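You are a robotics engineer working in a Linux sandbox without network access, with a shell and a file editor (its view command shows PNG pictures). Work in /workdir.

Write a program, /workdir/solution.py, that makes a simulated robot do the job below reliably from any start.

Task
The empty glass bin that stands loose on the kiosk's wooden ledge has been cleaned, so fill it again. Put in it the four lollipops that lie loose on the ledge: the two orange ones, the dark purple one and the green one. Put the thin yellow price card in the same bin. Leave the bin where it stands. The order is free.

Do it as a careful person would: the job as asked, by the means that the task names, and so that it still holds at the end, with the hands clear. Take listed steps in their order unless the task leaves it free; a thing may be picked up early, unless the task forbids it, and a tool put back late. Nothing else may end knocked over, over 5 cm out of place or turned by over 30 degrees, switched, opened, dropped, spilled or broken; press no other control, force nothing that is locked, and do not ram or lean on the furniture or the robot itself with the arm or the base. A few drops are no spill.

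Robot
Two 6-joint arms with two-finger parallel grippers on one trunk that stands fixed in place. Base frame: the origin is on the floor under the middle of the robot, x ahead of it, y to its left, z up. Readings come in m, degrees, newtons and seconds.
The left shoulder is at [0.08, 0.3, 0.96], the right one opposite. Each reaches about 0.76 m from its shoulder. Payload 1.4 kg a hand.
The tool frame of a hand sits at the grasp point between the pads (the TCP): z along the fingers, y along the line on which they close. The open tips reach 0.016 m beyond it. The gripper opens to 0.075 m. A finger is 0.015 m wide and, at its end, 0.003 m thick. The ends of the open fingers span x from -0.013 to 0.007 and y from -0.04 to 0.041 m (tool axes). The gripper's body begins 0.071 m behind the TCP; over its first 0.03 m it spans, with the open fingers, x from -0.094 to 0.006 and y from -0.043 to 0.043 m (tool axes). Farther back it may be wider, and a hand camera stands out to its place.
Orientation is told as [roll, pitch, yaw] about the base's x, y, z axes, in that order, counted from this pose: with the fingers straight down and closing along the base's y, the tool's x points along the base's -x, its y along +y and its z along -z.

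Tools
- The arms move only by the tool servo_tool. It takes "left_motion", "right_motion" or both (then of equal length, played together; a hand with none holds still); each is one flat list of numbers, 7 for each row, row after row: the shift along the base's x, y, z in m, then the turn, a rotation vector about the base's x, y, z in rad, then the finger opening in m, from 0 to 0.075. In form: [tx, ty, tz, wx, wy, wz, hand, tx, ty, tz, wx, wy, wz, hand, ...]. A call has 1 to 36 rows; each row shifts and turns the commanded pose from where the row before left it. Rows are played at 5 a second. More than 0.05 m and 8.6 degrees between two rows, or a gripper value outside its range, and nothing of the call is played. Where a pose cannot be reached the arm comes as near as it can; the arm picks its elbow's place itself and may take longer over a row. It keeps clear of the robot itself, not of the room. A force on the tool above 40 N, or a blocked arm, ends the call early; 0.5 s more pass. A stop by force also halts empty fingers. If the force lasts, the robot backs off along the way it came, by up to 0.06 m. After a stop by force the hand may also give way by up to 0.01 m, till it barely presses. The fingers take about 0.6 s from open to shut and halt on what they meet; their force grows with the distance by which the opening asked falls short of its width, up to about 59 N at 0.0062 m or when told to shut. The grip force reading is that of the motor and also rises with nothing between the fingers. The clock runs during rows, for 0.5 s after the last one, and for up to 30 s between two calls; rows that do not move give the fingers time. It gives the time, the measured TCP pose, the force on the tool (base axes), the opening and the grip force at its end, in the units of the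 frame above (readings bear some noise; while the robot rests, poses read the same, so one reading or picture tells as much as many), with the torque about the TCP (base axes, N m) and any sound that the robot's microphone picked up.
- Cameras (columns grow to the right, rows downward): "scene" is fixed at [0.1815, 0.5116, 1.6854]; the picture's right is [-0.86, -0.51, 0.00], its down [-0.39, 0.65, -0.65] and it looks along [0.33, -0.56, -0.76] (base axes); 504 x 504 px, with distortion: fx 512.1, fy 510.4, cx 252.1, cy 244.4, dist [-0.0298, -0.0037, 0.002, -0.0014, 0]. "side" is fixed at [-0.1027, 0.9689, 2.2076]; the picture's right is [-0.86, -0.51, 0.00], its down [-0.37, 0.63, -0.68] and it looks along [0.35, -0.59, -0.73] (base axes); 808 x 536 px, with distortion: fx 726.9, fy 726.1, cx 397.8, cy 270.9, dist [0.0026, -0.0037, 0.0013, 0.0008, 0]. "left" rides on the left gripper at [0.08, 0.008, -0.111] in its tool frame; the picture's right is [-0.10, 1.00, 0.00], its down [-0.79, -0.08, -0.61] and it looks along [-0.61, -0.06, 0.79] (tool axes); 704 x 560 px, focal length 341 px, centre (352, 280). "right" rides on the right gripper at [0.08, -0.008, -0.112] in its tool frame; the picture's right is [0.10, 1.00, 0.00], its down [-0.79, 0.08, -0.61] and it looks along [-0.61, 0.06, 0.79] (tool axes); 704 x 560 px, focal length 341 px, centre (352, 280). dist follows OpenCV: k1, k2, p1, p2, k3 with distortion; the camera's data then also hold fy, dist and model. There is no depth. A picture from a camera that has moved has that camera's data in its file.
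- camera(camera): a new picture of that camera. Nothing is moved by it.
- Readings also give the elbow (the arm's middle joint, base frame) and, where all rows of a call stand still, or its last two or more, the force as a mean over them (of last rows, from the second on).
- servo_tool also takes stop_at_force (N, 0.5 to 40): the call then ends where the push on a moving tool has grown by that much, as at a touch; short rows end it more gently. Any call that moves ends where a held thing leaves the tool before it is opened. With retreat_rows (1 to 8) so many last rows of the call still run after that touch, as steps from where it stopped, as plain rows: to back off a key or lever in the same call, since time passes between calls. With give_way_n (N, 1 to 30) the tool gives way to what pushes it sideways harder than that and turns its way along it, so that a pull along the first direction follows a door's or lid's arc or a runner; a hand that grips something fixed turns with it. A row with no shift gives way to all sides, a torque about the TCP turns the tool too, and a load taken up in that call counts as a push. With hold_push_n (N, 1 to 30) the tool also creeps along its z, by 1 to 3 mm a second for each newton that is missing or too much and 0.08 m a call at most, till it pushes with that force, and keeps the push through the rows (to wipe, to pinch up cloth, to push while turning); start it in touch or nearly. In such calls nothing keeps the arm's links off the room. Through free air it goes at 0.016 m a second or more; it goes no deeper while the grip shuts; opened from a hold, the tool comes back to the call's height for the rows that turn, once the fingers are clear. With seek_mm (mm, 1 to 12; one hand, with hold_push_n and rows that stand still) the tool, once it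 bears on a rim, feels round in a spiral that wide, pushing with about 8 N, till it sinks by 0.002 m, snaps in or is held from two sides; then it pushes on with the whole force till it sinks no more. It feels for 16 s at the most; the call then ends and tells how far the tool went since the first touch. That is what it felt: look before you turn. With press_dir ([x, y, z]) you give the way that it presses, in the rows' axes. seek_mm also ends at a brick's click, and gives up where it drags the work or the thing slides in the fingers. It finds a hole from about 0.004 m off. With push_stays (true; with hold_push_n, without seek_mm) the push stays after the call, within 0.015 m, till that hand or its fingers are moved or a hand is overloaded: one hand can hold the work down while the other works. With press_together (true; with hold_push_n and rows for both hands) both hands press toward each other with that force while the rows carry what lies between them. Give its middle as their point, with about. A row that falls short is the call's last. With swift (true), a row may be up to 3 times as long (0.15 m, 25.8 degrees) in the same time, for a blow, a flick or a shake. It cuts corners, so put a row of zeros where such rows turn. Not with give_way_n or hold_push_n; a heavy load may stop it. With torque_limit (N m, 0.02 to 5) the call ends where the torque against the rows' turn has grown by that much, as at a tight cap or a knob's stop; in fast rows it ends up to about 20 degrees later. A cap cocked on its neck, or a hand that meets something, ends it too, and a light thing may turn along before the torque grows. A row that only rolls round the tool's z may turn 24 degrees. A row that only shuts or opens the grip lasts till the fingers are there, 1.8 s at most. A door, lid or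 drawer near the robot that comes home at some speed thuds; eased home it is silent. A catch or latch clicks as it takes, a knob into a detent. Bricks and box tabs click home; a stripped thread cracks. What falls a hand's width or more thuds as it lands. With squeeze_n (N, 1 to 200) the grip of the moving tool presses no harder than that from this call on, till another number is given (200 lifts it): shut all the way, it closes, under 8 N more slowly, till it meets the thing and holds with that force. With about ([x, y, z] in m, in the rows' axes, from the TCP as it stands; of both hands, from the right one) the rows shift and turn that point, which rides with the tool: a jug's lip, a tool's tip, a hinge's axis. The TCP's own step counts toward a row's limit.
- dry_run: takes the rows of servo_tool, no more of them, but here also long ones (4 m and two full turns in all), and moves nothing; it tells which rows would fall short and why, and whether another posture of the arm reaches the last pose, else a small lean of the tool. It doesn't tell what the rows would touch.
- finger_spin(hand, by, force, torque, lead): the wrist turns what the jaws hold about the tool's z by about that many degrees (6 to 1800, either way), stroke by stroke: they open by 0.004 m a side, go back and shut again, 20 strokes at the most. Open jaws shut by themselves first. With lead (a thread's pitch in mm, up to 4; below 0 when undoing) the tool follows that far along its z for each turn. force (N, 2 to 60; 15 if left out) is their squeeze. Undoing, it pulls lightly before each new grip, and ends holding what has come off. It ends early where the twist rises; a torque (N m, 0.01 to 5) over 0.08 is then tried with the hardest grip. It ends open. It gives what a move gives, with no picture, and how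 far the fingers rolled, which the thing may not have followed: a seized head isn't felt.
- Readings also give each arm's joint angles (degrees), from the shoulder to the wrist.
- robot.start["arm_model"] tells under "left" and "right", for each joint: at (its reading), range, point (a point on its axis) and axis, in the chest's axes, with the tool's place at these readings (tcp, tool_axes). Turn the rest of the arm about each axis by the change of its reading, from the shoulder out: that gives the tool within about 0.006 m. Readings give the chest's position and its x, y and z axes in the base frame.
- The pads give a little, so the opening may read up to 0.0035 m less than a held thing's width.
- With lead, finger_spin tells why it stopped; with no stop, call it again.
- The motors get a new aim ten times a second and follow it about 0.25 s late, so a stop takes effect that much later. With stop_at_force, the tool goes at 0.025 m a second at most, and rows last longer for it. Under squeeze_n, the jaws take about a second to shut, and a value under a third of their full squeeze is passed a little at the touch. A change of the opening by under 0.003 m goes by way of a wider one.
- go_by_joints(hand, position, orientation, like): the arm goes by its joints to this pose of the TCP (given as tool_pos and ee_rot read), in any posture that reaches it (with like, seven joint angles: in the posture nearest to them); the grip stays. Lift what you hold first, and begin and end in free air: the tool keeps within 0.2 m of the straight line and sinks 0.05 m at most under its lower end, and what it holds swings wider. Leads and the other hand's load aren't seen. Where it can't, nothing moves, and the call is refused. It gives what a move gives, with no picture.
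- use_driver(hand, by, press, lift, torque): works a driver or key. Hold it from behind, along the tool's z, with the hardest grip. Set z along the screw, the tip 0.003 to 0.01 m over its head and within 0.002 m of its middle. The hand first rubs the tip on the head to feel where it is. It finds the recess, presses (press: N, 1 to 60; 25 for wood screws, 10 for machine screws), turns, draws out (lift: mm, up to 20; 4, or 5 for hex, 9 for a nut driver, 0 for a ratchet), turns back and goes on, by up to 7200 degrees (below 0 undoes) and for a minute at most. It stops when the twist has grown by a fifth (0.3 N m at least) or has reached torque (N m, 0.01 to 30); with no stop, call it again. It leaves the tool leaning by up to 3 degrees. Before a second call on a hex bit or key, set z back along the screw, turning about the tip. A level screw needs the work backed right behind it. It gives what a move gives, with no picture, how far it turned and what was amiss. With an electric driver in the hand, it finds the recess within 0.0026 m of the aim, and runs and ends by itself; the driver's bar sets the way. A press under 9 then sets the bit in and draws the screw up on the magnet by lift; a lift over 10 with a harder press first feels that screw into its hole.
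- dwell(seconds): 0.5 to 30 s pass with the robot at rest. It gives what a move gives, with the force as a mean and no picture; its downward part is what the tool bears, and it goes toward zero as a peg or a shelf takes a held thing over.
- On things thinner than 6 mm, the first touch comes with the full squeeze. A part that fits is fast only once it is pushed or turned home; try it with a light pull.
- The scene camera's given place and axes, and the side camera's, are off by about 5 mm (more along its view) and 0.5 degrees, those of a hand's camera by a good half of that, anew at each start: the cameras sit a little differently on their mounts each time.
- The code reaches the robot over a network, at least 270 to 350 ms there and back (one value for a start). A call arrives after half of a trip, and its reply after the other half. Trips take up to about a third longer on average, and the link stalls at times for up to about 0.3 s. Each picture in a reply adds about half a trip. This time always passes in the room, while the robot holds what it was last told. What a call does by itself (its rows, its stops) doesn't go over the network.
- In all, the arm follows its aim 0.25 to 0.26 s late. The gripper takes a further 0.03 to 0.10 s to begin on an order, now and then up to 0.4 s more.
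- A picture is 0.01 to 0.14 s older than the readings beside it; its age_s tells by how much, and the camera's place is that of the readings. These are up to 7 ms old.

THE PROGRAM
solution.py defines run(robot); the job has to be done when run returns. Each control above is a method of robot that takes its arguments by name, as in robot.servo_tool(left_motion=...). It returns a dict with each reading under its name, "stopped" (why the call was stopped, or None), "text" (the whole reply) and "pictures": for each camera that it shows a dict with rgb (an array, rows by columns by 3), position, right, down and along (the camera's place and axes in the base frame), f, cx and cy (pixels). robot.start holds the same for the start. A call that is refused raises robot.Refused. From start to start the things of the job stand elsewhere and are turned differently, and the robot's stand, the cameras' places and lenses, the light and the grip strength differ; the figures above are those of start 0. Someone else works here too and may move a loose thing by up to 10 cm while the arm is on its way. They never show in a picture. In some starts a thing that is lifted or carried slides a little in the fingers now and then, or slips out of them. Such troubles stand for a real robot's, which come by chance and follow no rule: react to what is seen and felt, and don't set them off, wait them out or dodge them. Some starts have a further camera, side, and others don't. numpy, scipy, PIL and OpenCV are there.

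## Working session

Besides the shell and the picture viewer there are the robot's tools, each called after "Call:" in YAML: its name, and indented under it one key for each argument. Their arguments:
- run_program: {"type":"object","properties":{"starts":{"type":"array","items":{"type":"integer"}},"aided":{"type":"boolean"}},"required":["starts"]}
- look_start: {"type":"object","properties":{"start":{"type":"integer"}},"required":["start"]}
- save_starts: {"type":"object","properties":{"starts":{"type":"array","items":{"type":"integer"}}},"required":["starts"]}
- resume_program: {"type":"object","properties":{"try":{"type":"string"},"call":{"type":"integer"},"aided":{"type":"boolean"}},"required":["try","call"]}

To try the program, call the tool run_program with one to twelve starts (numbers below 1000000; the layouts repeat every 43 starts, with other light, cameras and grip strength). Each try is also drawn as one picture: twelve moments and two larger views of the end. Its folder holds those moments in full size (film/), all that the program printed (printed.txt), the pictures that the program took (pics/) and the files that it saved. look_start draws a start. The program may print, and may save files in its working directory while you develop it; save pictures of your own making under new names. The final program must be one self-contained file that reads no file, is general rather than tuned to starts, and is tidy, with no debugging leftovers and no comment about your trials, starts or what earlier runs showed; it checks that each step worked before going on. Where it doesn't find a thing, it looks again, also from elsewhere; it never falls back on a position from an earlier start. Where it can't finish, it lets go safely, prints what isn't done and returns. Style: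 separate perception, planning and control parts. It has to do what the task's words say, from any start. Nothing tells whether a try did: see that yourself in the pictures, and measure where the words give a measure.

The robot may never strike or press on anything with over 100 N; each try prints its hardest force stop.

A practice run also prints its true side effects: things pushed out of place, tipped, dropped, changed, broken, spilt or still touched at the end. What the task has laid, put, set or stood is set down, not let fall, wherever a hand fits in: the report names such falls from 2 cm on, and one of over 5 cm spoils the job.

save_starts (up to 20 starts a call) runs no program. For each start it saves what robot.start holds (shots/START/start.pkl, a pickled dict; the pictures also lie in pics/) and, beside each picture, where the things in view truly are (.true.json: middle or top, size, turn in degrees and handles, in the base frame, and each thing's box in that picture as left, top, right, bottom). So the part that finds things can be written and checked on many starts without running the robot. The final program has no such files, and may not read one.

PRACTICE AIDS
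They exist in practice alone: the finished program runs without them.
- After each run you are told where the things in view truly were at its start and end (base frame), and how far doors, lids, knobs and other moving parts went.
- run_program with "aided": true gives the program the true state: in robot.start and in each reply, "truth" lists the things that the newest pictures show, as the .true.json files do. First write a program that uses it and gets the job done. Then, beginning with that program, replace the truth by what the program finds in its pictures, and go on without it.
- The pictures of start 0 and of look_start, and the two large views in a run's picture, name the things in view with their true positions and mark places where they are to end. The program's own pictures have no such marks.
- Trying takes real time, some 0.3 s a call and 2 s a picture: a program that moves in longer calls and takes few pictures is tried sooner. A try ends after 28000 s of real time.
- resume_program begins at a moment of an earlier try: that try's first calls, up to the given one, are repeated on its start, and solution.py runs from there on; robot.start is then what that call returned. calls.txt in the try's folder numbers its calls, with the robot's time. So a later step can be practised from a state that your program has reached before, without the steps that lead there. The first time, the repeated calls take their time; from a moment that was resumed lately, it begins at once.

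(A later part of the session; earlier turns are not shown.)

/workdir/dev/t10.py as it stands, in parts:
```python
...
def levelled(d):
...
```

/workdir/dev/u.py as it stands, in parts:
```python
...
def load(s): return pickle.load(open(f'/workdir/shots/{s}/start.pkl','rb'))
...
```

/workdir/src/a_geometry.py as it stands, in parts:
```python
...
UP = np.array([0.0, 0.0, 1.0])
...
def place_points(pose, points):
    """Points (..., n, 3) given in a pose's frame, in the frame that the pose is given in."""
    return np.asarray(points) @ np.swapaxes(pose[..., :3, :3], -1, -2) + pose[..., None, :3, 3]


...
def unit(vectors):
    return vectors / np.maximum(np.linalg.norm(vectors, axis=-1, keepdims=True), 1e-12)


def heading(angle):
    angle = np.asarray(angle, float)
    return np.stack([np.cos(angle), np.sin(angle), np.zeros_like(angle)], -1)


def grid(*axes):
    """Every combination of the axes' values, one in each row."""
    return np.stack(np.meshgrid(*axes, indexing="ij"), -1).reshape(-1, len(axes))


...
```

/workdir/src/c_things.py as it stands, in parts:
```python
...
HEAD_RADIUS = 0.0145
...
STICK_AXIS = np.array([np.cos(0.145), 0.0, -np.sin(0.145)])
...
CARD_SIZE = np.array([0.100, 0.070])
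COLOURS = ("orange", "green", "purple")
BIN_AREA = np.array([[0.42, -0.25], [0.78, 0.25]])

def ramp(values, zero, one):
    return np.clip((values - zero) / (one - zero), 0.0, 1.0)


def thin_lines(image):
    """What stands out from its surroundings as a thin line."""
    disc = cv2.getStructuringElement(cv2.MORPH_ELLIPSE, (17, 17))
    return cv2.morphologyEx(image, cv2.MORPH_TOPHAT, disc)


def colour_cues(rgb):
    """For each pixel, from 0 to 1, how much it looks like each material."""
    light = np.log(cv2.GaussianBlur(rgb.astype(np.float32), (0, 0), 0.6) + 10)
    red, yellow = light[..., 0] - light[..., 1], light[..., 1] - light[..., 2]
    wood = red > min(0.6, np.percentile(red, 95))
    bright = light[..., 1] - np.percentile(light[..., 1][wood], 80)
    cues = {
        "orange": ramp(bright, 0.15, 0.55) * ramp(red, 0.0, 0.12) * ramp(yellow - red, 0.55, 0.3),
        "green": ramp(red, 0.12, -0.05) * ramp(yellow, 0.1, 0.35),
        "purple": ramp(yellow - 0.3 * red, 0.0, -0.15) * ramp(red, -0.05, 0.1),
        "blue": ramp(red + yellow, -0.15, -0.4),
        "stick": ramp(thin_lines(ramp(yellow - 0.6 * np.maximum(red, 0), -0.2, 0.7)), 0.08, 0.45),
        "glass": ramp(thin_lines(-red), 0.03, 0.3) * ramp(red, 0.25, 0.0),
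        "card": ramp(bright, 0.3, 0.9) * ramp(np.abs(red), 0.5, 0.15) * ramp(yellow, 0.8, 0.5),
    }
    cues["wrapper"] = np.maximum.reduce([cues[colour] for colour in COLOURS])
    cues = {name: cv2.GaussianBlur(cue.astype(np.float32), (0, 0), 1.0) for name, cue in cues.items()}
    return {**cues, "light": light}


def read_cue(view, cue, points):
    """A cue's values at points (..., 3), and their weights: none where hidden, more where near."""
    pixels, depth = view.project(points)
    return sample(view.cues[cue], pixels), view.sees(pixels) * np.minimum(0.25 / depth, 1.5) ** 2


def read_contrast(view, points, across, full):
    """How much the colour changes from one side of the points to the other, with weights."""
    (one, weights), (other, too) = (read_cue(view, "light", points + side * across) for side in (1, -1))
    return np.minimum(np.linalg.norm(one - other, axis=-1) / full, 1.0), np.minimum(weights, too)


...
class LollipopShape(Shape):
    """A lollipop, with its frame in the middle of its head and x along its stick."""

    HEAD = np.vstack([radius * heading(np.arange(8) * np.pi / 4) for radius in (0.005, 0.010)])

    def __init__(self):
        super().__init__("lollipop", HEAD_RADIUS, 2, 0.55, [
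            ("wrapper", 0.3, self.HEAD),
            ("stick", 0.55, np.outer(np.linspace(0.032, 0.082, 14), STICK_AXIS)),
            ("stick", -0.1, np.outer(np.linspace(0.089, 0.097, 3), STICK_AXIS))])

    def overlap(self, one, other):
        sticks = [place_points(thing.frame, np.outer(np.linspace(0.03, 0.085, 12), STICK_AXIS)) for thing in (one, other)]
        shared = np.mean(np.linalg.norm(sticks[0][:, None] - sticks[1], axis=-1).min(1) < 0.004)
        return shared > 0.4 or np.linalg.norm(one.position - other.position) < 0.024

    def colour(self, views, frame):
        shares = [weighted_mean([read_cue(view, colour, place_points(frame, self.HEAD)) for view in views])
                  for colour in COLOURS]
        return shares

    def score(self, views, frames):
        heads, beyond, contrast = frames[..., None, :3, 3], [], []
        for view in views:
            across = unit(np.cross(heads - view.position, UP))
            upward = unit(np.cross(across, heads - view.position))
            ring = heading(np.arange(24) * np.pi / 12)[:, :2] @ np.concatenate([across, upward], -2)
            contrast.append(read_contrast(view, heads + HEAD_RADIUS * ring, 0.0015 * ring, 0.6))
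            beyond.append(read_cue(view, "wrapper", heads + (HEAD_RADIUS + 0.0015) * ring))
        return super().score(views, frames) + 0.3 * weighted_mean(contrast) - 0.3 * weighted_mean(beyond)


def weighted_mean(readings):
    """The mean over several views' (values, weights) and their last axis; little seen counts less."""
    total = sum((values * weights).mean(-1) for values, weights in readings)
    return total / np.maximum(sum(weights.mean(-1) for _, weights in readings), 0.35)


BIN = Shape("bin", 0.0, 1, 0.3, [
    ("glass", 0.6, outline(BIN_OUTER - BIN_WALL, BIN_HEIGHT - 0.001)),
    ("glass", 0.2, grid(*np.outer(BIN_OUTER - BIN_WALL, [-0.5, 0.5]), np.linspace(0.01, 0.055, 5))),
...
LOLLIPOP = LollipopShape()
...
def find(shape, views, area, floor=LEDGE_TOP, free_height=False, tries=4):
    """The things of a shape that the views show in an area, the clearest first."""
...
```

View /workdir/v/m.png

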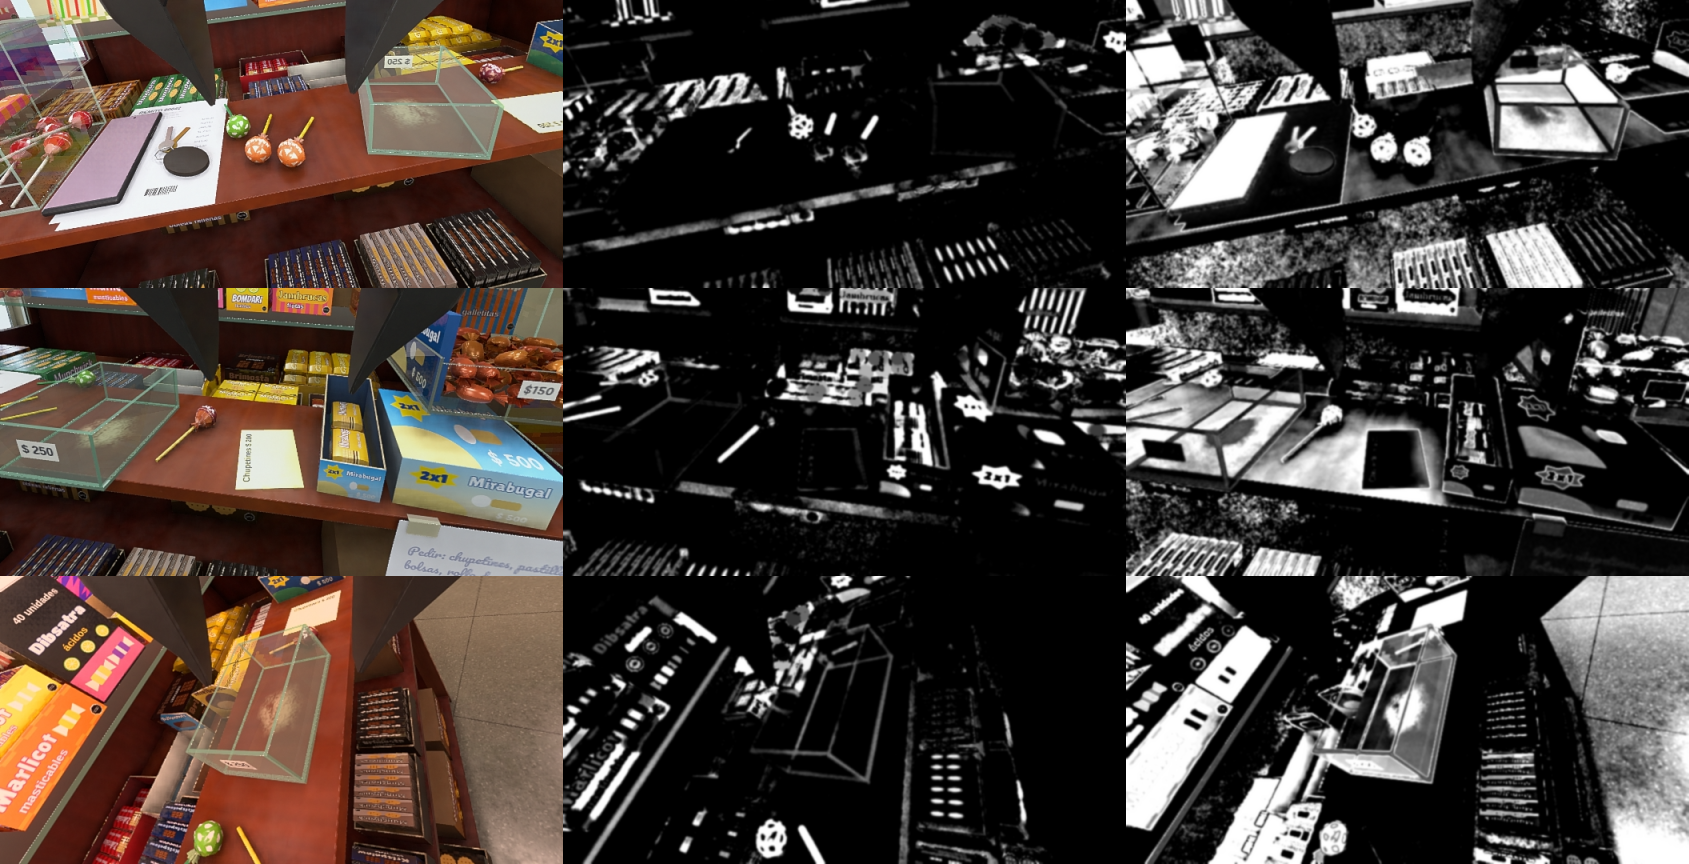

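```bash
cd /workdir && python3 - <<'E'
s=open('src/c_things.py').read()
a=s.index("def colour_cues"); b=s.index("def read_cue")
s=s[:a]+'''def colour_cues(rgb):
    """For each pixel, from 0 to 1, how much it looks like each material."""
    smooth = cv2.GaussianBlur(rgb.astype(np.float32), (0, 0), 0.6)
    grey = np.median(smooth[GRIPPER_PATCH], axis=(0, 1)) + 5
    light = np.log(smooth * (grey.mean() / grey) + 10)
    red, yellow = light[..., 0] - light[..., 1], light[..., 1] - light[..., 2]
    wood = red > min(0.55, np.percentile(red, 95))
    bright = light[..., 1] - np.percentile(light[..., 1][wood], 80)
    detail = np.linalg.norm(cv2.morphologyEx(light, cv2.MORPH_GRADIENT, np.ones((5, 5))), axis=-1)
    cues = {
        "orange": ramp(bright, 0.15, 0.55) * ramp(red, 0.1, 0.25) * ramp(yellow, 0.2, 0.4),
        "green": ramp(red, 0.05, -0.1) * ramp(yellow, 0.15, 0.4),
        "purple": ramp(yellow - 0.3 * red, 0.0, -0.15) * ramp(red, 0.25, 0.5),
        "blue": ramp(red + yellow, -0.15, -0.4),
        "print": ramp(detail, 0.15, 0.5),
        "stick": ramp(thin_lines(ramp(yellow - 0.6 * np.maximum(red, 0), -0.2, 0.7)), 0.08, 0.45),
        "glass": ramp(thin_lines(-red), 0.03, 0.3) * ramp(red, 0.25, 0.0),
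        "card": ramp(bright, 0.3, 0.9) * ramp(np.abs(red), 0.5, 0.15) * ramp(yellow, 0.8, 0.5),
    }
    cues = {name: cv2.GaussianBlur(cue.astype(np.float32), (0, 0), 1.0) for name, cue in cues.items()}
    return {**cues, "light": light}


'''+s[b:]
s=s.replace('BIN_AREA =','GRIPPER_PATCH = np.s_[440:540, 260:440]\nBIN_AREA =')
a=s.index("    HEAD = np.vstack"); b=s.index("def weighted_mean")
s=s[:a]+'''    HEAD = np.vstack([radius * heading(np.arange(8) * np.pi / 4) for radius in (0.005, 0.010)])
    STICK = np.outer(np.linspace(0.032, 0.082, 14), STICK_AXIS)
    RING = heading(np.arange(24) * np.pi / 12)[:, :2]

    def __init__(self):
        super().__init__("lollipop", HEAD_RADIUS, 2, 0.42, [
            ("print", 0.4, self.HEAD), ("print", -0.3, 0.025 * heading(np.linspace(0.8, 5.5, 14))),
            ("stick", 0.6, self.STICK), ("stick", -0.5, np.vstack([self.STICK + [0, y, 0] for y in (-0.01, 0.01)]))])

    def score(self, views, frames):
        """High for a printed ball with a clear outline together with a stick that stands out."""
        middle, stick = frames[..., None, :3, 3], place_points(frames, self.STICK)
        rims, sticks, prints = [], [], []
        for view in views:
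            across = unit(np.cross(middle - view.position, UP))
            ring = self.RING @ np.concatenate([across, unit(np.cross(across, middle - view.position))], -2)
            rim, weights = read_contrast(view, middle + HEAD_RADIUS * ring, 0.0015 * ring, 0.6)
            rims.append((rim - 0.5 * read_contrast(view, middle + 0.0195 * ring, 0.0015 * ring, 0.6)[0], weights))
            prints.append(read_cue(view, "print", middle + 0.007 * ring))
            aside = 0.007 * unit(np.cross(stick - view.position, stick - middle))
            line, weights = read_cue(view, "stick", stick)
            sticks.append((line - 0.5 * sum(read_cue(view, "stick", stick + side * aside)[0] for side in (1, -1)), weights))
        head = 0.8 * weighted_mean(rims) + 0.3 * weighted_mean(prints)
        return np.maximum(head, 0.02) ** 0.6 * np.maximum(weighted_mean(sticks), 0.02) ** 0.4

    def overlap(self, one, other):
        sticks = place_points(one.frame, self.STICK)[:, None] - place_points(other.frame, self.STICK)
        shared = np.mean(np.linalg.norm(sticks, axis=-1).min(1) < 0.004)
        return shared > 0.4 or np.linalg.norm(one.position - other.position) < 0.024

    def colour(self, views, frame):
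        shares = [weighted_mean([read_cue(view, colour, place_points(frame, self.HEAD)) for view in views])
                  for colour in COLOURS]
        return shares


'''+s[b:]
open('src/c_things.py','w').write(s)
E
cd dev; cat > t12.py <<'E'
exec(open('t10.py').read().split("\nif __name__")[0])
LOLLIPOP.least_score=0
D=[]
for d in RUNS[int(sys.argv[1])::2]:
    st,arms,V,T,L,off=levelled(d)
    for name,vs in [('all',V[:16])]+[(str(i),[V[i]]) for i in (1,2,4,9,10,12)]:
        F=find(LOLLIPOP,vs,L.area,tries=8)
        for f in F:
            k=np.argmin([np.linalg.norm(f.position-t[:3]) for t in T['lollipop']]); t=T['lollipop'][k]; e=np.linalg.norm(f.position-t[:3])
            ok=e<0.007 and np.cos(f.place[3]-t[3])>0.98
            D.append((d,name,'oogp'[k] if ok else 'X' if e>0.02 else 'N',f.score,LOLLIPOP.colour(vs,f.frame),f.place,e))
pickle.dump(D,open(f't12_{sys.argv[1]}.pkl','wb'))
E
export OMP_NUM_THREADS=1 OPENBLAS_NUM_THREADS=1; time (python3 t12.py 0 & python3 t12.py 1; wait); cat > t13.py <<'E'
import pickle,numpy as np
np.set_printoptions(precision=2,suppress=True,linewidth=200)
D=sum([pickle.load(open(f'/workdir/dev/t12_{i}.pkl','rb')) for i in (0,1)],[])
for grp in (['all'],['1','2','4','9','10','12']):
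  for k in 'ogpNX':
    A=np.array([[d[3]]+d[4]+[d[6]*1e3] for d in D if d[1] in grp and d[2]==k])
    if len(A): print(grp[0],k,len(A),*[np.percentile(A,q,0) for q in (0,10,50,95,100)])
print([(d[0][9:],d[1],d[2],round(d[3],2),d[5].round(2).tolist()) for d in D if d[2] in 'XN' and d[3]>0.5])
E
python3 t13.py
```

```text
all o 22 [0.73 0.25 0.   0.   0.25] [0.81 0.28 0.   0.   0.73] [0.87 0.37 0.   0.   1.71] [0.91 0.47 0.   0.   3.47] [0.91 0.5  0.   0.01 3.67]
all g 11 [0.59 0.   0.57 0.   1.07] [0.59 0.   0.59 0.   1.53] [0.68 0.   0.69 0.   2.49] [0.79 0.   0.77 0.   3.86] [0.79 0.   0.79 0.   4.57]
all p 11 [0.61 0.   0.   0.05 0.56] [0.65 0.   0.   0.07 0.57] [0.77 0.01 0.   0.36 0.93] [0.84 0.15 0.   0.45 2.2 ] [0.85 0.15 0.   0.45 2.3 ]
all N 1 [0.77 0.03 0.   0.19 8.41] [0.77 0.03 0.   0.19 8.41] [0.77 0.03 0.   0.19 8.41] [0.77 0.03 0.   0.19 8.41] [0.77 0.03 0.   0.19 8.41]
all X 20 [ 0.31  0.    0.    0.   20.57] [ 0.35  0.    0.    0.   59.56] [ 0.45  0.05  0.05  0.   84.76] [  0.5    0.2    0.21   0.06 159.37] [  0.54   0.26   0.49   0.13 176.88]
1 o 62 [0.1  0.   0.   0.   0.13] [0.92 0.22 0.   0.   0.74] [0.96 0.36 0.   0.   1.78] [0.99 0.58 0.   0.   3.14] [1.   0.62 0.   0.   5.79]
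1 g 22 [0.53 0.   0.58 0.   0.15] [0.7  0.   0.6  0.   0.95] [0.9  0.   0.7  0.   2.43] [0.95 0.   0.79 0.   4.64] [0.96 0.   0.82 0.   6.52]
1 p 44 [0.55 0.   0.   0.   0.35] [0.68 0.   0.   0.02 0.88] [0.83 0.   0.   0.36 2.34] [0.94 0.26 0.   0.63 5.32] [0.95 0.27 0.   0.74 6.51]
1 N 21 [0.1 0.  0.  0.  3.2] [0.35 0.   0.   0.   8.34] [ 0.62  0.    0.    0.02 12.45] [ 0.83  0.3   0.74  0.39 19.35] [ 0.84  0.39  0.81  0.59 19.65]
1 X 326 [ 0.11  0.    0.    0.   20.13] [ 0.32  0.    0.    0.   44.51] [ 0.5  0.   0.   0.  92.2] [  0.66   0.23   0.26   0.05 172.26] [  0.81   0.67   0.88   0.45 213.47]
[('0', '1', 'X', 0.72, [0.69, 0.08, 0.94, 1.86]), ('0', '1', 'X', 0.51, [0.67, -0.09, 0.94, 5.25]), ('0', '2', 'X', 0.51, [0.69, -0.02, 0.94, 5.67]), ('0', '4', 'X', 0.81, [0.69, 0.07, 0.94, 1.74]), ('0', '4', 'X', 0.57, [0.69, 0.16, 0.94, 0.25]), ('0', '4', 'X', 0.5, [0.66, 0.15, 0.94, 0.41]), ('0', '9', 'N', 0.72, [0.55, 0.13, 0.94, 5.54]), ('0', '9', 'N', 0.69, [0.68, -0.13, 0.94, 4.47]), ('0', '9', 'X', 0.66, [0.68, -0.24, 0.94, 1.41]), ('0', '9', 'X', 0.63, [0.65, 0.1, 0.94, 2.34]), ('0', '9', 'X', 0.6, [0.63, 0.13, 0.94, 0.8]), ('0', '10', 'N', 0.64, [0.55, 0.13, 0.94, 5.55]), ('0', '10', 'N', 0.6, [0.68, -0.12, 0.94, 0.34]), ('0', '10', 'N', 0.58, [0.65, -0.13, 0.94, 0.41]), ('0', '12', 'X', 0.79, [0.7, 0.07, 0.94, 1.8]), ('0', '12', 'X', 0.6, [0.67, -0.11, 0.94, 6.31]), ('0', '12', 'X', 0.53, [0.7, 0.2, 0.94, 3.87]), ('3', '1', 'X', 0.63, [0.67, -0.14, 0.94, 1.37]), ('3', '1', 'X', 0.58, [0.67, -0.06, 0.94, 4.93]), ('3', '1', 'X', 0.51, [0.69, 0.21, 0.94, 3.43]), ('3', '1', 'X', 0.5, [0.69, 0.25, 0.94, -0.02]), ('3', '2', 'X', 0.55, [0.68, 0.2, 0.94, 3.3]), ('3', '4', 'X', 0.56, [0.68, -0.15, 0.94, 5.35]), ('3', '4', 'X', 0.51, [0.62, 0.08, 0.94, 2.18]), ('3', '9',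 'X', 0.61, [0.67, -0.24, 0.94, 1.38]), ('3', '9', 'X', 0.6, [0.67, -0.2, 0.94, 1.43]), ('3', '9', 'X', 0.58, [0.67, -0.16, 0.94, 1.33]), ('3', '9', 'X', 0.56, [0.59, 0.14, 0.94, 0.86]), ('3', '9', 'X', 0.52, [0.67, -0.05, 0.94, 4.92]), ('3', '10', 'X', 0.71, [0.69, -0.13, 0.94, 2.57]), ('3', '10', 'X', 0.52, [0.65, -0.1, 0.94, 0.62]), ('3', '10', 'X', 0.5, [0.68, -0.21, 0.94, 6.16]), ('3', '12', 'X', 0.76, [0.69, -0.05, 0.94, 0.01]), ('3', '12', 'X', 0.57, [0.67, -0.12, 0.94, 4.89]), ('3', '12', 'X', 0.5, [0.51, -0.25, 0.94, 5.08]), ('5', '1', 'X', 0.59, [0.68, -0.13, 0.94, 1.61]), ('5', '1', 'X', 0.58, [0.68, -0.2, 0.94, 1.58]), ('5', '1', 'X', 0.51, [0.66, 0.25, 0.94, 0.08]), ('5', '4', 'X', 0.63, [0.68, 0.19, 0.94, 0.39]), ('5', '4', 'X', 0.57, [0.67, -0.16, 0.94, 5.7]), ('5', '9', 'X', 0.63, [0.66, -0.11, 0.94, 4.91]), ('5', '9', 'X', 0.62, [0.6, 0.18, 0.94, 0.98]), ('5', '9', 'X', 0.6, [0.66, -0.15, 0.94, 1.33]), ('5', '9', 'X', 0.52, [0.65, 0.18, 0.94, 0.96]), ('5', '10', 'X', 0.53, [0.68, -0.06, 0.94, 0.3]), ('5', '10', 'X', 0.52, [0.68, -0.18, 0.94, 1.66]), ('5', '12', 'X', 0.64, [0.68, 0.18, 0.94, 0.3]), ('5', '12', 'X', 0.51, [0.67, -0.11, 0.94, 5.02]), ('5', '12', 'X', 0.5, [0.68, -0.06, 0.94, 4.66]), ('8', '1', 'N', 0.68, [0.63, 0.23, 0.94, 0.17]), ('8', '1', 'X', 0.55, [0.63, 0.2, 0.94, 0.53]), ('8', '4', 'X', 0.64, [0.72, -0.22, 0.94, 1.37]), ('8', '4', 'X', 0.52, [0.53, 0.03, 0.94, 1.48]), ('8', '9', 'X', 0.66, [0.72, -0.23, 0.94, 1.55]), ('8', '9', 'X', 0.64, [0.72, 0.17, 0.94, 0.29]), ('8', '9', 'X', 0.63, [0.72, -0.16, 0.94, 1.5]), ('8', '9', 'X', 0.62, [0.71, -0.09, 0.94, 4.97]), ('8', '9', 'X', 0.57, [0.69, 0.15, 0.94, 2.47]), ('8', '10', 'X', 0.66, [0.73, -0.22, 0.94, 0.18]), ('8', '10', 'X', 0.56, [0.72, -0.07, 0.94, 4.78]), ('8', '10', 'X', 0.53,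 [0.72, -0.17, 0.94, 1.3]), ('8', '12', 'N', 0.65, [0.65, -0.15, 0.94, 5.29]), ('8', '12', 'X', 0.58, [0.71, -0.1, 0.94, 4.96]), ('8', '12', 'X', 0.57, [0.72, -0.06, 0.94, 4.74]), ('8', '12', 'X', 0.57, [0.71, -0.17, 0.94, 1.33]), ('8', '12', 'X', 0.56, [0.73, -0.24, 0.94, 1.53]), ('8', '12', 'X', 0.52, [0.54, -0.19, 0.94, 5.0]), ('12', '2', 'X', 0.52, [0.71, 0.19, 0.94, -0.03]), ('12', '4', 'X', 0.66, [0.73, -0.06, 0.94, 4.88]), ('12', '4', 'X', 0.63, [0.73, -0.18, 0.94, 1.36]), ('12', '4', 'X', 0.61, [0.73, -0.02, 0.94, -0.02]), ('12', '4', 'N', 0.55, [0.6, 0.24, 0.94, 5.37]), ('12', '4', 'X', 0.51, [0.7, 0.16, 0.94, 0.78]), ('12', '9', 'X', 0.59, [0.72, -0.12, 0.94, 1.36]), ('12', '9', 'X', 0.57, [0.73, -0.08, 0.94, 4.83]), ('12', '9', 'X', 0.53, [0.73, -0.01, 0.94, 4.83]), ('12', '10', 'X', 0.67, [0.54, -0.03, 0.94, 6.18]), ('12', '10', 'X', 0.55, [0.74, -0.2, 0.94, 1.33]), ('12', '10', 'X', 0.52, [0.73, -0.13, 0.94, 1.43]), ('12', '12', 'X', 0.65, [0.72, 0.22, 0.94, 0.24]), ('12', '12', 'X', 0.64, [0.75, 0.24, 0.94, 0.23]), ('12', '12', 'X', 0.61, [0.73, -0.18, 0.94, 1.43]), ('12', '12', 'X', 0.59, [0.72, 0.17, 0.94, 1.28]), ('12', '12', 'X', 0.58, [0.73, -0.11, 0.94, 1.37]), ('12', '12', 'X', 0.58, [0.73, -0.06, 0.94, 4.92]), ('25', '1', 'X', 0.66, [0.64, 0.14, 0.94, 0.19]), ('25', '2', 'X', 0.53, [0.72, 0.17, 0.94, 3.65]), ('25', '4', 'X', 0.52, [0.66, 0.04, 0.94, 2.27]), ('25', '9', 'N', 0.83, [0.58, 0.12, 0.94, 5.55]), ('25', '9', 'X', 0.66, [0.71, -0.11, 0.94, 4.87]), ('25', '9', 'X', 0.64, [0.71, -0.27, 0.94, 1.4]), ('25', '9', 'X', 0.52, [0.69, 0.11, 0.94, 2.63]), ('25', '10', 'N', 0.65, [0.58, 0.13, 0.94, 5.51]), ('25', '10', 'X', 0.6, [0.72, -0.12, 0.94, 0.19]), ('25', '12', 'X', 0.64, [0.71, -0.09, 0.94, 6.17]), ('25', '12', 'X', 0.59, [0.68, 0.15, 0.94, -0.01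]), ('25', '12', 'X', 0.57, [0.73, -0.27, 0.94, 1.53]), ('25', '12', 'X', 0.53, [0.64, 0.12, 0.94, 0.74]), ('25', '12', 'X', 0.53, [0.72, -0.22, 0.94, 1.38]), ('2', '1', 'X', 0.58, [0.62, 0.23, 0.94, 0.12]), ('2', '2', 'X', 0.64, [0.63, 0.01, 0.94, 5.67]), ('2', '2', 'X', 0.61, [0.63, -0.04, 0.94, 4.81]), ('2', '4', 'X', 0.58, [0.61, 0.12, 0.94, 3.12]), ('2', '4', 'X', 0.52, [0.56, 0.08, 0.94, 2.21]), ('2', '9', 'X', 0.67, [0.63, 0.16, 0.94, 0.32]), ('2', '9', 'X', 0.59, [0.62, -0.14, 0.94, 4.77]), ('2', '9', 'X', 0.54, [0.61, -0.08, 0.94, 0.22]), ('2', '9', 'X', 0.51, [0.62, -0.19, 0.94, 1.42]), ('2', '10', 'X', 0.53, [0.42, -0.16, 0.94, 1.58]), ('2', '12', 'X', 0.72, [0.63, -0.06, 0.94, -0.06]), ('2', '12', 'X', 0.53, [0.61, -0.14, 0.94, 5.24]), ('4', 'all', 'N', 0.77, [0.6, -0.2, 0.94, 2.52]), ('4', 'all', 'X', 0.54, [0.62, 0.1, 0.94, 1.58]), ('4', '1', 'X', 0.59, [0.63, 0.2, 0.94, 4.54]), ('4', '2', 'N', 0.76, [0.63, 0.18, 0.94, 4.51]), ('4', '2', 'X', 0.51, [0.64, -0.02, 0.94, 5.52]), ('4', '4', 'X', 0.57, [0.61, 0.07, 0.94, 1.61]), ('4', '9', 'N', 0.65, [0.63, 0.18, 0.94, 4.43]), ('4', '9', 'X', 0.61, [0.63, -0.11, 0.94, 0.02]), ('4', '9', 'X', 0.6, [0.61, -0.27, 0.94, 1.25]), ('4', '10', 'N', 0.84, [0.6, -0.2, 0.94, 2.52]), ('4', '10', 'X', 0.59, [0.62, -0.12, 0.94, 0.26]), ('4', '10', 'X', 0.53, [0.43, -0.16, 0.94, 1.65]), ('4', '10', 'X', 0.5, [0.6, 0.08, 0.94, 2.3]), ('4', '12', 'X', 0.67, [0.6, -0.13, 0.94, 5.44]), ('4', '12', 'X', 0.62, [0.6, 0.05, 0.94, 1.45]), ('4', '12', 'X', 0.53, [0.62, 0.11, 0.94, 0.98]), ('4', '12', 'X', 0.51, [0.53, -0.14, 0.94, 5.6]), ('6', '1', 'X', 0.65, [0.67, -0.15, 0.94, 1.38]), ('6', '1', 'X', 0.53, [0.64, -0.09, 0.94, 3.17]), ('6', '1', 'X', 0.52, [0.67, -0.02, 0.94, 4.88]), ('6', '2', 'X', 0.59, [0.69, 0.2, 0.94, 3.5]), ('6',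 '4', 'X', 0.64, [0.62, 0.09, 0.94, 2.32]), ('6', '9', 'X', 0.65, [0.69, -0.07, 0.94, 0.21]), ('6', '9', 'X', 0.64, [0.68, -0.16, 0.94, 1.48]), ('6', '9', 'X', 0.61, [0.65, 0.17, 0.94, 0.81]), ('6', '9', 'X', 0.59, [0.58, -0.26, 0.94, 6.25]), ('6', '9', 'X', 0.59, [0.67, -0.13, 0.94, 4.89]), ('6', '12', 'X', 0.76, [0.69, -0.06, 0.94, -0.02]), ('6', '12', 'X', 0.55, [0.68, -0.12, 0.94, 4.91]), ('10', 'all', 'X', 0.5, [0.67, -0.18, 0.94, 1.45]), ('10', '1', 'X', 0.67, [0.66, -0.16, 0.94, 1.37]), ('10', '1', 'X', 0.61, [0.66, -0.2, 0.94, 1.37]), ('10', '1', 'X', 0.57, [0.67, -0.01, 0.94, 4.79]), ('10', '2', 'X', 0.6, [0.66, -0.02, 0.94, 5.73]), ('10', '2', 'X', 0.55, [0.67, 0.03, 0.94, 5.52]), ('10', '2', 'X', 0.51, [0.66, 0.01, 0.94, 5.98]), ('10', '4', 'X', 0.56, [0.62, 0.09, 0.94, 2.26]), ('10', '4', 'X', 0.53, [0.66, -0.17, 0.94, 5.92]), ('10', '9', 'X', 0.69, [0.66, -0.09, 0.94, 4.94]), ('10', '9', 'X', 0.67, [0.67, -0.19, 0.94, 1.43]), ('10', '9', 'X', 0.62, [0.66, -0.13, 0.94, 4.87]), ('10', '9', 'X', 0.59, [0.67, -0.06, 0.94, 4.77]), ('10', '9', 'X', 0.52, [0.62, 0.17, 0.94, 1.01]), ('10', '12', 'X', 0.54, [0.67, -0.05, 0.94, 4.99]), ('10', '12', 'X', 0.53, [0.67, -0.16, 0.94, 1.46]), ('10', '12', 'X', 0.52, [0.67, -0.11, 0.94, 4.88]), ('10', '12', 'X', 0.5, [0.56, -0.26, 0.94, 4.66]), ('22', '2', 'N', 0.5, [0.68, 0.18, 0.94, 3.0]), ('22', '4', 'X', 0.59, [0.73, -0.18, 0.94, 1.42]), ('22', '4', 'X', 0.51, [0.68, 0.14, 0.94, 0.97]), ('22', '9', 'X', 0.59, [0.72, -0.1, 0.94, 1.3]), ('22', '10', 'X', 0.6, [0.74, -0.03, 0.94, 4.62]), ('22', '10', 'X', 0.56, [0.74, -0.18, 0.94, 0.08]), ('22', '10', 'X', 0.52, [0.73, -0.13, 0.94, 1.27]), ('22', '12', 'X', 0.65, [0.69, -0.03, 0.94, 0.01]), ('22', '12', 'X', 0.64, [0.68, 0.16, 0.94, 0.93]), ('26', '1', 'X', 0.57, [0.74, 0.32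, 0.94, 1.36]), ('26', '2', 'X', 0.58, [0.73, 0.22, 0.94, 4.63]), ('26', '4', 'X', 0.66, [0.72, -0.17, 0.94, 1.43]), ('26', '4', 'X', 0.58, [0.72, -0.04, 0.94, 4.88]), ('26', '9', 'X', 0.62, [0.71, -0.07, 0.94, 5.0]), ('26', '9', 'X', 0.6, [0.71, -0.11, 0.94, 1.33]), ('26', '10', 'X', 0.53, [0.72, -0.12, 0.94, 1.35]), ('26', '10', 'X', 0.51, [0.72, -0.21, 0.94, 1.38]), ('26', '12', 'N', 0.62, [0.71, 0.2, 0.94, 4.92]), ('26', '12', 'X', 0.62, [0.72, -0.12, 0.94, 1.43]), ('26', '12', 'X', 0.58, [0.72, -0.05, 0.94, 4.86])]
real	2m16.796s
user	4m10.438s
sys	0m1.319s
```

```bash
cd /workdir && python3 - <<'E'
s=open('src/c_things.py').read()
a=s.index('        "orange": ramp'); b=s.index('        "blue"')
s=s[:a]+'''        "wrapper": np.maximum(green, warm),
'''+s[b:]
s=s.replace('''    cues = {
''','''    green = ramp(red, 0.05, -0.1) * ramp(yellow, 0.1, 0.3) * ramp(bright, 0.0, 0.4)
    warm = ramp(red, -0.1, 0.05) * ramp(yellow - red, 0.5, 0.25) * ramp(bright + np.maximum(red, 0), -0.3, 0.1)
    cues = {
''',1)
s=s.replace('COLOURS = ("orange", "green", "purple")\n','')
a=s.index("    def score(self, views, frames):\n        \"\"\"High"); b=s.index("    def overlap(self, one, other):\n        sticks")
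s=s[:a]+'''    def readings(self, views, frames):
        """For each view: the ball's outline, the colours within it, the stick and what lies beside that."""
        middle, stick = frames[..., None, :3, 3], place_points(frames, self.STICK)
        for view in views:
            across = unit(np.cross(middle - view.position, UP))
            ring = self.RING @ np.concatenate([across, unit(np.cross(across, middle - view.position))], -2)
            aside = 0.007 * unit(np.cross(stick - view.position, stick - middle))
            yield (read_contrast(view, middle + HEAD_RADIUS * ring, 0.0015 * ring, 0.6),
                   read_cue(view, "wrapper", middle + 0.009 * ring), read_cue(view, "stick", stick),
                   read_cue(view, "stick", np.concatenate([stick + aside, stick - aside], -2)))

    def score(self, views, frames):
        rim, wrapper, stick, beside = map(weighted_mean, zip(*self.readings(views, frames)))
        return rim + 0.3 * wrapper + 0.6 * stick - 0.3 * beside

    def parts(self, views, frame):
        rims, *others = zip(*self.readings(views, frame))
        wrapper, stick, beside = map(weighted_mean, others)
        arcs = weighted_mean([(values.reshape(6, 4), weights.reshape(6, 4)) for values, weights in rims])
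        pr = weighted_mean([read_cue(view, "print", place_points(frame, self.HEAD)) for view in views])
        return [arcs.mean(), *np.sort(arcs)[:3], wrapper, stick, beside, pr]

'''+s[b:]
a=s.index("    def colour(self"); b=s.index("def weighted_mean")
s=s[:a].rstrip()+"\n\n\n"+s[b:]
open('src/c_things.py','w').write(s)
E
cd dev; sed -i 's/LOLLIPOP.colour(vs,f.frame)/LOLLIPOP.parts(vs,f.frame)/; s/tries=8/tries=12/; s/\[(str(i),\[V\[i\]\]) for i in (1,2,4,9,10,12)\]/[("L",V[1:5]),("R",V[9:13])]+[(str(i),[V[i]]) for i in (1,2,9,12)]/' t12.py; sed -i '$d' t13.py; sed -i "s/(\['all'\],\['1'/(['all'],['L','R'],['1'/; s/(0,10,50,95,100)/((0,10,50) if k in 'ogp' else (50,95,100))/" t13.py
export OMP_NUM_THREADS=1 OPENBLAS_NUM_THREADS=1; time (python3 t12.py 0 & python3 t12.py 1; wait);  python3 t13.py
```

```text
all o 22 [1.48 0.78 0.73 0.74 0.74 0.77 0.72 0.   0.88 0.38] [1.62 0.84 0.76 0.8  0.83 0.81 0.87 0.   0.9  0.53] [1.71 0.89 0.84 0.86 0.89 0.92 0.93 0.02 0.93 1.59]
all g 11 [1.3  0.81 0.66 0.73 0.76 0.7  0.48 0.01 0.92 0.55] [1.35 0.83 0.71 0.76 0.81 0.77 0.5  0.04 0.95 0.72] [1.47 0.85 0.75 0.81 0.83 0.81 0.67 0.14 0.98 1.72]
all p 12 [1.34 0.68 0.54 0.56 0.65 0.74 0.67 0.   0.93 0.56] [1.35 0.69 0.55 0.59 0.66 0.87 0.69 0.01 0.95 0.69] [1.53 0.79 0.66 0.68 0.72 0.91 0.79 0.02 0.97 1.09]
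all X 59 [ 0.93  0.47  0.25  0.36  0.46  0.56  0.6   0.28  0.89 94.66] [  1.05   0.67   0.56   0.62   0.63   0.86   0.74   0.41   0.99 168.44] [  1.09   0.7    0.6    0.64   0.65   0.94   0.78   0.53   0.99 187.37]
L o 36 [1.43 0.68 0.42 0.54 0.59 0.68 0.65 0.   0.83 0.15] [1.64 0.81 0.59 0.78 0.82 0.79 0.85 0.   0.86 0.89] [1.82 0.97 0.93 0.95 0.98 0.95 0.99 0.   0.97 1.54]
L g 13 [1.44 0.68 0.36 0.5  0.61 0.71 0.56 0.   0.92 0.89] [1.47 0.72 0.51 0.67 0.7  0.72 0.73 0.01 0.93 0.98] [1.74 0.96 0.89 0.92 0.96 0.86 0.9  0.04 0.98 2.02]
L p 21 [1.17 0.53 0.07 0.31 0.47 0.72 0.54 0.   0.75 0.34] [1.3  0.57 0.28 0.46 0.53 0.79 0.63 0.   0.93 0.93] [1.59 0.8  0.64 0.74 0.74 0.95 0.91 0.   0.98 1.78]
L N 14 [ 1.43  0.61  0.16  0.34  0.62  0.85  0.81  0.12  0.99 11.23] [ 1.55  0.8   0.64  0.72  0.78  0.99  0.94  0.31  1.   16.65] [ 1.59  0.82  0.65  0.77  0.81  0.99  0.94  0.31  1.   18.31]
L X 141 [  1.04   0.46   0.1    0.25   0.39   0.72   0.68   0.14   0.81 100.93] [  1.29   0.69   0.46   0.59   0.69   0.99   0.95   0.49   0.99 170.36] [  1.51   0.76   0.61   0.68   0.8    1.     1.     0.66   1.   212.34]
1 o 46 [0.59 0.   0.   0.   0.   0.   0.95 0.   0.   0.19] [1.77 0.75 0.   0.43 0.93 0.73 0.98 0.   0.75 0.53] [1.84 0.98 0.92 0.99 1.   0.9  1.   0.   0.95 1.33]
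1 g 18 [1.4  0.73 0.   0.54 0.71 0.65 0.77 0.   0.87 0.39] [1.61 0.81 0.23 0.79 0.84 0.78 0.81 0.   0.91 0.85] [1.77 0.98 0.88 0.98 1.   0.88 0.92 0.02 0.98 2.07]
1 p 29 [0.94 0.45 0.   0.17 0.28 0.39 0.33 0.   0.73 0.23] [1.18 0.51 0.14 0.28 0.46 0.72 0.61 0.   0.89 1.45] [1.61 0.79 0.51 0.68 0.78 0.92 0.9  0.   0.99 2.62]
1 N 17 [1.45 0.63 0.02 0.26 0.72 0.88 0.82 0.08 0.96 9.58] [ 1.63  0.86  0.71  0.77  0.9   1.    0.95  0.34  1.   17.76] [ 1.72  1.    1.    1.    1.    1.    1.    0.35  1.   18.95]
1 X 353 [ 1.07  0.48  0.07  0.2   0.38  0.7   0.75  0.23  0.81 93.78] [  1.38   0.7    0.38   0.62   0.77   0.99   0.98   0.48   1.   176.81] [  1.56   0.93   0.8    0.93   0.94   1.     1.     0.67   1.   225.31]
real	2m31.711s
user	4m47.019s
sys	0m1.319s
```

```bash
cd /workdir/dev; cat > t14.py <<'E'
import pickle,numpy as np
np.set_printoptions(precision=2,suppress=True,linewidth=200)
D=sum([pickle.load(open(f'/workdir/dev/t12_{i}.pkl','rb')) for i in (0,1)],[])
for r in sorted({d[0] for d in D}):
    k=''.join(sorted(d[2] for d in D if d[0]==r and d[1]=='all' and d[2]!='X'))
    if k!='goop': print(r,k)
F={'a':lambda p:np.sqrt(p[2]*max(p[5]-p[6],0))*p[4],'b':lambda p:np.sqrt((p[1]+p[2]+p[3])/3*max(p[5]-p[6],0)*p[4]),'c':lambda p:((p[1]+p[2]+p[3])/3*max(p[5]-1.5*p[6],0)*p[4]*p[7])**(1/3),
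 'd':lambda p:(p[0]*max(p[5]-p[6],0)*p[4])**(1/2)}
for n,f in F.items():
  for grp in (['all'],['L','R'],['1','2','9','12']):
    t=[f(d[4]) for d in D if d[1] in grp and d[2] in 'ogp']; x=[f(d[4]) for d in D if d[1] in grp and d[2]=='X']
    print(n,grp[0],np.percentile(t,[0,5,15,50]),np.percentile(x,[50,90,98,100]))
E
python3 t14.py
```

```text
006_start12 op
006_start22 gop
a all [0.37 0.48 0.52 0.72] [0.17 0.23 0.3  0.31]
a L [0.38 0.45 0.62 0.79] [0.22 0.38 0.48 0.52]
a 1 [0.   0.07 0.53 0.8 ] [0.18 0.38 0.55 0.62]
b all [0.44 0.53 0.58 0.76] [0.24 0.3  0.32 0.38]
b L [0.41 0.49 0.66 0.84] [0.26 0.41 0.51 0.58]
b 1 [0.   0.27 0.55 0.84] [0.24 0.42 0.53 0.57]
c all [0.53 0.6  0.66 0.81] [0.29 0.36 0.43 0.49]
c L [0.52 0.62 0.75 0.87] [0.31 0.45 0.58 0.67]
c 1 [0.   0.38 0.67 0.87] [0.29 0.48 0.59 0.65]
d all [0.46 0.55 0.59 0.79] [0.28 0.35 0.42 0.44]
d L [0.48 0.61 0.69 0.86] [0.35 0.52 0.6  0.75]
d 1 [0.   0.42 0.71 0.86] [0.37 0.55 0.63 0.73]
```

```bash
cd /workdir/dev; cat plotmap.py | head -12; python3 - <<'E'
import pickle,numpy as np
M=pickle.load(open('sfm3.pkl','rb'))
print(type(M), M.keys() if isinstance(M,dict) else len(M))
E
```

```text
from u import *
B=pickle.load(open('sfm3.pkl','rb'))
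cnt=np.bincount(B['pt'],minlength=len(B['X'])); X=B['X'][cnt>=5]
def plot(a,b,ra,rb,sel,col,k=1300):
    W=int(abs(ra[1]-ra[0])*k);H=int(abs(rb[1]-rb[0])*k); im=np.full((H,W,3),255,np.uint8)
    fx=lambda v:int((v-ra[0])/(ra[1]-ra[0])*W); fy=lambda v:int((v-rb[0])/(rb[1]-rb[0])*H)
    for v in np.arange(-1,2,0.1):
        cv2.line(im,(fx(v),0),(fx(v),H),(220,220,220)); cv2.putText(im,'%.1f'%v,(fx(v),12),0,0.4,(0,0,0))
        cv2.line(im,(0,fy(v)),(W,fy(v)),(220,220,220)); cv2.putText(im,'%.1f'%v,(0,fy(v)),0,0.4,(0,0,0))
    C=cv2.applyColorMap((np.clip(col,0,1)*255).astype(np.uint8)[:,None],cv2.COLORMAP_JET)[:,0,::-1]
    for p,c in zip(X[sel],C[sel]): cv2.circle(im,(fx(p[a]),fy(p[b])),1,tuple(int(x) for x in c),-1)
    return im
<class 'dict'> dict_keys(['Rs', 'Cs', 'X', 'pt', 'cam', 'D'])
```

```bash
cd /workdir/dev; python3 - <<'E'
import pickle,numpy as np
np.set_printoptions(precision=3,suppress=True,linewidth=220)
B=pickle.load(open('sfm3.pkl','rb')); cnt=np.bincount(B['pt'],minlength=len(B['X'])); X=B['X'][cnt>=4]
def top(sel,q=97): return np.percentile(X[sel,2],q) if sel.sum()>=4 else 0
ys=np.arange(-0.26,0.36,0.05)
print('y',ys)
for x in (0.692,0.705,0.72,0.735,0.75,0.77):
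    print(x,np.array([top((X[:,0]>x)&(X[:,0]<x+0.015)&(X[:,1]>y)&(X[:,1]<y+.05)&(X[:,2]<1.02)&(X[:,2]>0.85),90) for y in ys]))
print('shelf min x by z')
for z in np.arange(1.0,1.3,0.02):
    print(round(z,2),np.array([np.percentile(X[s,0],8) if (s:=(X[:,2]>z)&(X[:,2]<z+.02)&(X[:,1]>y)&(X[:,1]<y+.05)&(X[:,0]>0.45)).sum()>=3 else 0 for y in ys]))
print('below')
for z in np.arange(0.76,0.92,0.03):
    print(round(z,2),np.array([np.percentile(X[s,0],8) if (s:=(X[:,2]>z)&(X[:,2]<z+.03)&(X[:,1]>y)&(X[:,1]<y+.05)&(X[:,0]>0.35)).sum()>=3 else 0 for y in ys]))
print('right side: max y by x,z')
for z in np.arange(0.95,1.25,0.03):
    print(round(z,2),np.array([np.percentile(X[s,1],95) if (s:=(X[:,2]>z)&(X[:,2]<z+.03)&(X[:,0]>x)&(X[:,0]<x+.03)&(X[:,1]<-0.235)).sum()>=3 else 0 for x in np.arange(0.48,0.72,0.03)]))
E
```

```text
y [-0.26 -0.21 -0.16 -0.11 -0.06 -0.01  0.04  0.09  0.14  0.19  0.24  0.29  0.34]
0.692 [0.    0.    0.    0.94  0.936 0.    0.    0.    0.    0.    0.933 0.    0.933]
0.705 [0.    0.    0.919 0.934 0.954 0.    0.    0.    0.919 0.    0.    0.    0.   ]
0.72 [0.926 0.    0.915 0.94  0.946 0.    0.    0.914 0.915 0.    0.923 0.    0.   ]
0.735 [0.915 0.915 0.915 0.939 0.947 0.    0.    0.914 0.915 0.    0.92  0.923 0.   ]
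0.75 [0.    0.912 0.914 0.94  0.947 0.    0.    0.914 0.914 0.913 0.924 0.925 0.   ]
0.77 [0.913 0.918 0.914 0.    0.945 0.    0.    0.914 0.    0.    0.926 0.926 0.   ]
shelf min x by z
1.0 [0 0 0 0 0 0 0 0 0 0 0 0 0]
1.02 [0 0 0 0 0 0 0 0 0 0 0 0 0]
1.04 [0.    0.778 0.    0.735 0.    0.    0.764 0.    0.    0.    0.    0.    0.   ]
1.06 [0.792 0.796 0.78  0.778 0.783 0.769 0.763 0.756 0.749 0.782 0.781 0.722 0.   ]
1.08 [0.793 0.796 0.78  0.779 0.783 0.778 0.762 0.756 0.753 0.782 0.782 0.721 0.745]
1.1 [0.787 0.794 0.78  0.779 0.774 0.769 0.764 0.757 0.753 0.    0.    0.744 0.724]
1.12 [0.794 0.794 0.789 0.777 0.783 0.774 0.768 0.762 0.761 0.    0.    0.    0.   ]
1.14 [0.792 0.795 0.838 0.783 0.783 0.78  0.768 0.762 0.761 0.779 0.782 0.776 0.   ]
1.16 [0.902 0.913 0.914 0.849 0.783 0.783 0.803 0.    0.831 0.783 0.782 0.781 0.   ]
1.18 [0.    0.913 0.914 0.81  0.783 0.784 0.    0.    0.    0.802 0.    0.    0.   ]
1.2 [0.    0.914 0.919 0.    0.    0.    0.    0.    0.    0.8   0.797 0.    0.   ]
1.22 [0.    0.944 0.934 0.901 0.784 0.    0.    0.    0.    0.814 0.    0.    0.   ]
1.24 [0.    0.    0.    0.928 0.783 0.783 0.    0.    0.85  0.82  0.819 0.    0.   ]
1.26 [0.    0.    0.    0.    0.    0.784 0.    0.    0.    0.82  0.819 0.    0.   ]
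1.28 [0 0 0 0 0 0 0 0 0 0 0 0 0]
1.3 [0 0 0 0 0 0 0 0 0 0 0 0 0]
below
0.76 [0 0 0 0 0 0 0 0 0 0 0 0 0]
0.79 [0 0 0 0 0 0 0 0 0 0 0 0 0]
0.82 [0.    0.    0.    0.    0.    0.    0.859 0.    0.    0.877 0.    0.    0.   ]
0.85 [0.784 0.    0.86  0.845 0.792 0.    0.785 0.877 0.907 0.902 0.818 0.    0.   ]
0.88 [0.785 0.804 0.857 0.854 0.781 0.787 0.782 0.753 0.768 0.863 0.735 0.    0.   ]
0.91 [0.544 0.567 0.563 0.654 0.559 0.546 0.485 0.606 0.527 0.594 0.559 0.528 0.555]
right side: max y by x,z
0.95 [-0.395 -0.259 -0.254 -0.256 -0.258 -0.26   0.     0.   ]
0.98 [-0.448 -0.34  -0.241 -0.257 -0.259 -0.261 -0.263  0.   ]
1.01 [ 0.    -0.353 -0.341 -0.347 -0.343  0.    -0.35  -0.344]
1.04 [ 0.    -0.428 -0.35  -0.349 -0.351  0.    -0.344 -0.329]
1.07 [ 0.     0.    -0.351 -0.35  -0.347 -0.349 -0.349 -0.327]
1.1 [ 0.     0.     0.     0.     0.    -0.349  0.    -0.342]
1.13 [ 0.     0.     0.     0.     0.     0.     0.    -0.331]
1.16 [ 0.     0.    -0.374 -0.377 -0.349 -0.362 -0.371 -0.329]
1.19 [ 0.     0.     0.     0.    -0.363  0.     0.     0.   ]
1.22 [0 0 0 0 0 0 0 0]
1.25 [0 0 0 0 0 0 0 0]
```

```bash
cd /workdir/dev && cat > t9.py <<'E'
exec(open('t10.py').read().split("\nif __name__")[0])
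for d in RUNS[:5]:
    st,arms,V,T,L,off=levelled(d); V=V[:16]
    xs=np.arange(0.17,0.28,0.001); zs=np.arange(1.10,1.0,-0.001); ys=np.linspace(-0.2,0.3,21)
    P=grid(L.front+xs,ys,zs).reshape(len(xs),len(ys),len(zs),3).transpose(2,0,1,3)
    M=weighted_mean([read_cue(v,'glass',P) for v in V]); k=np.unravel_index(M.argmax(),M.shape); print(xs[k[1]].round(3),zs[k[0]].round(3),M.max().round(2), (M[:,k[1]]>M.max()/2).sum())
E
python3 t9.py
```

```text
0.221 1.054 0.93 7
0.217 1.055 0.91 7
0.218 1.055 0.93 7
0.216 1.055 0.91 6
0.221 1.054 0.93 7
```

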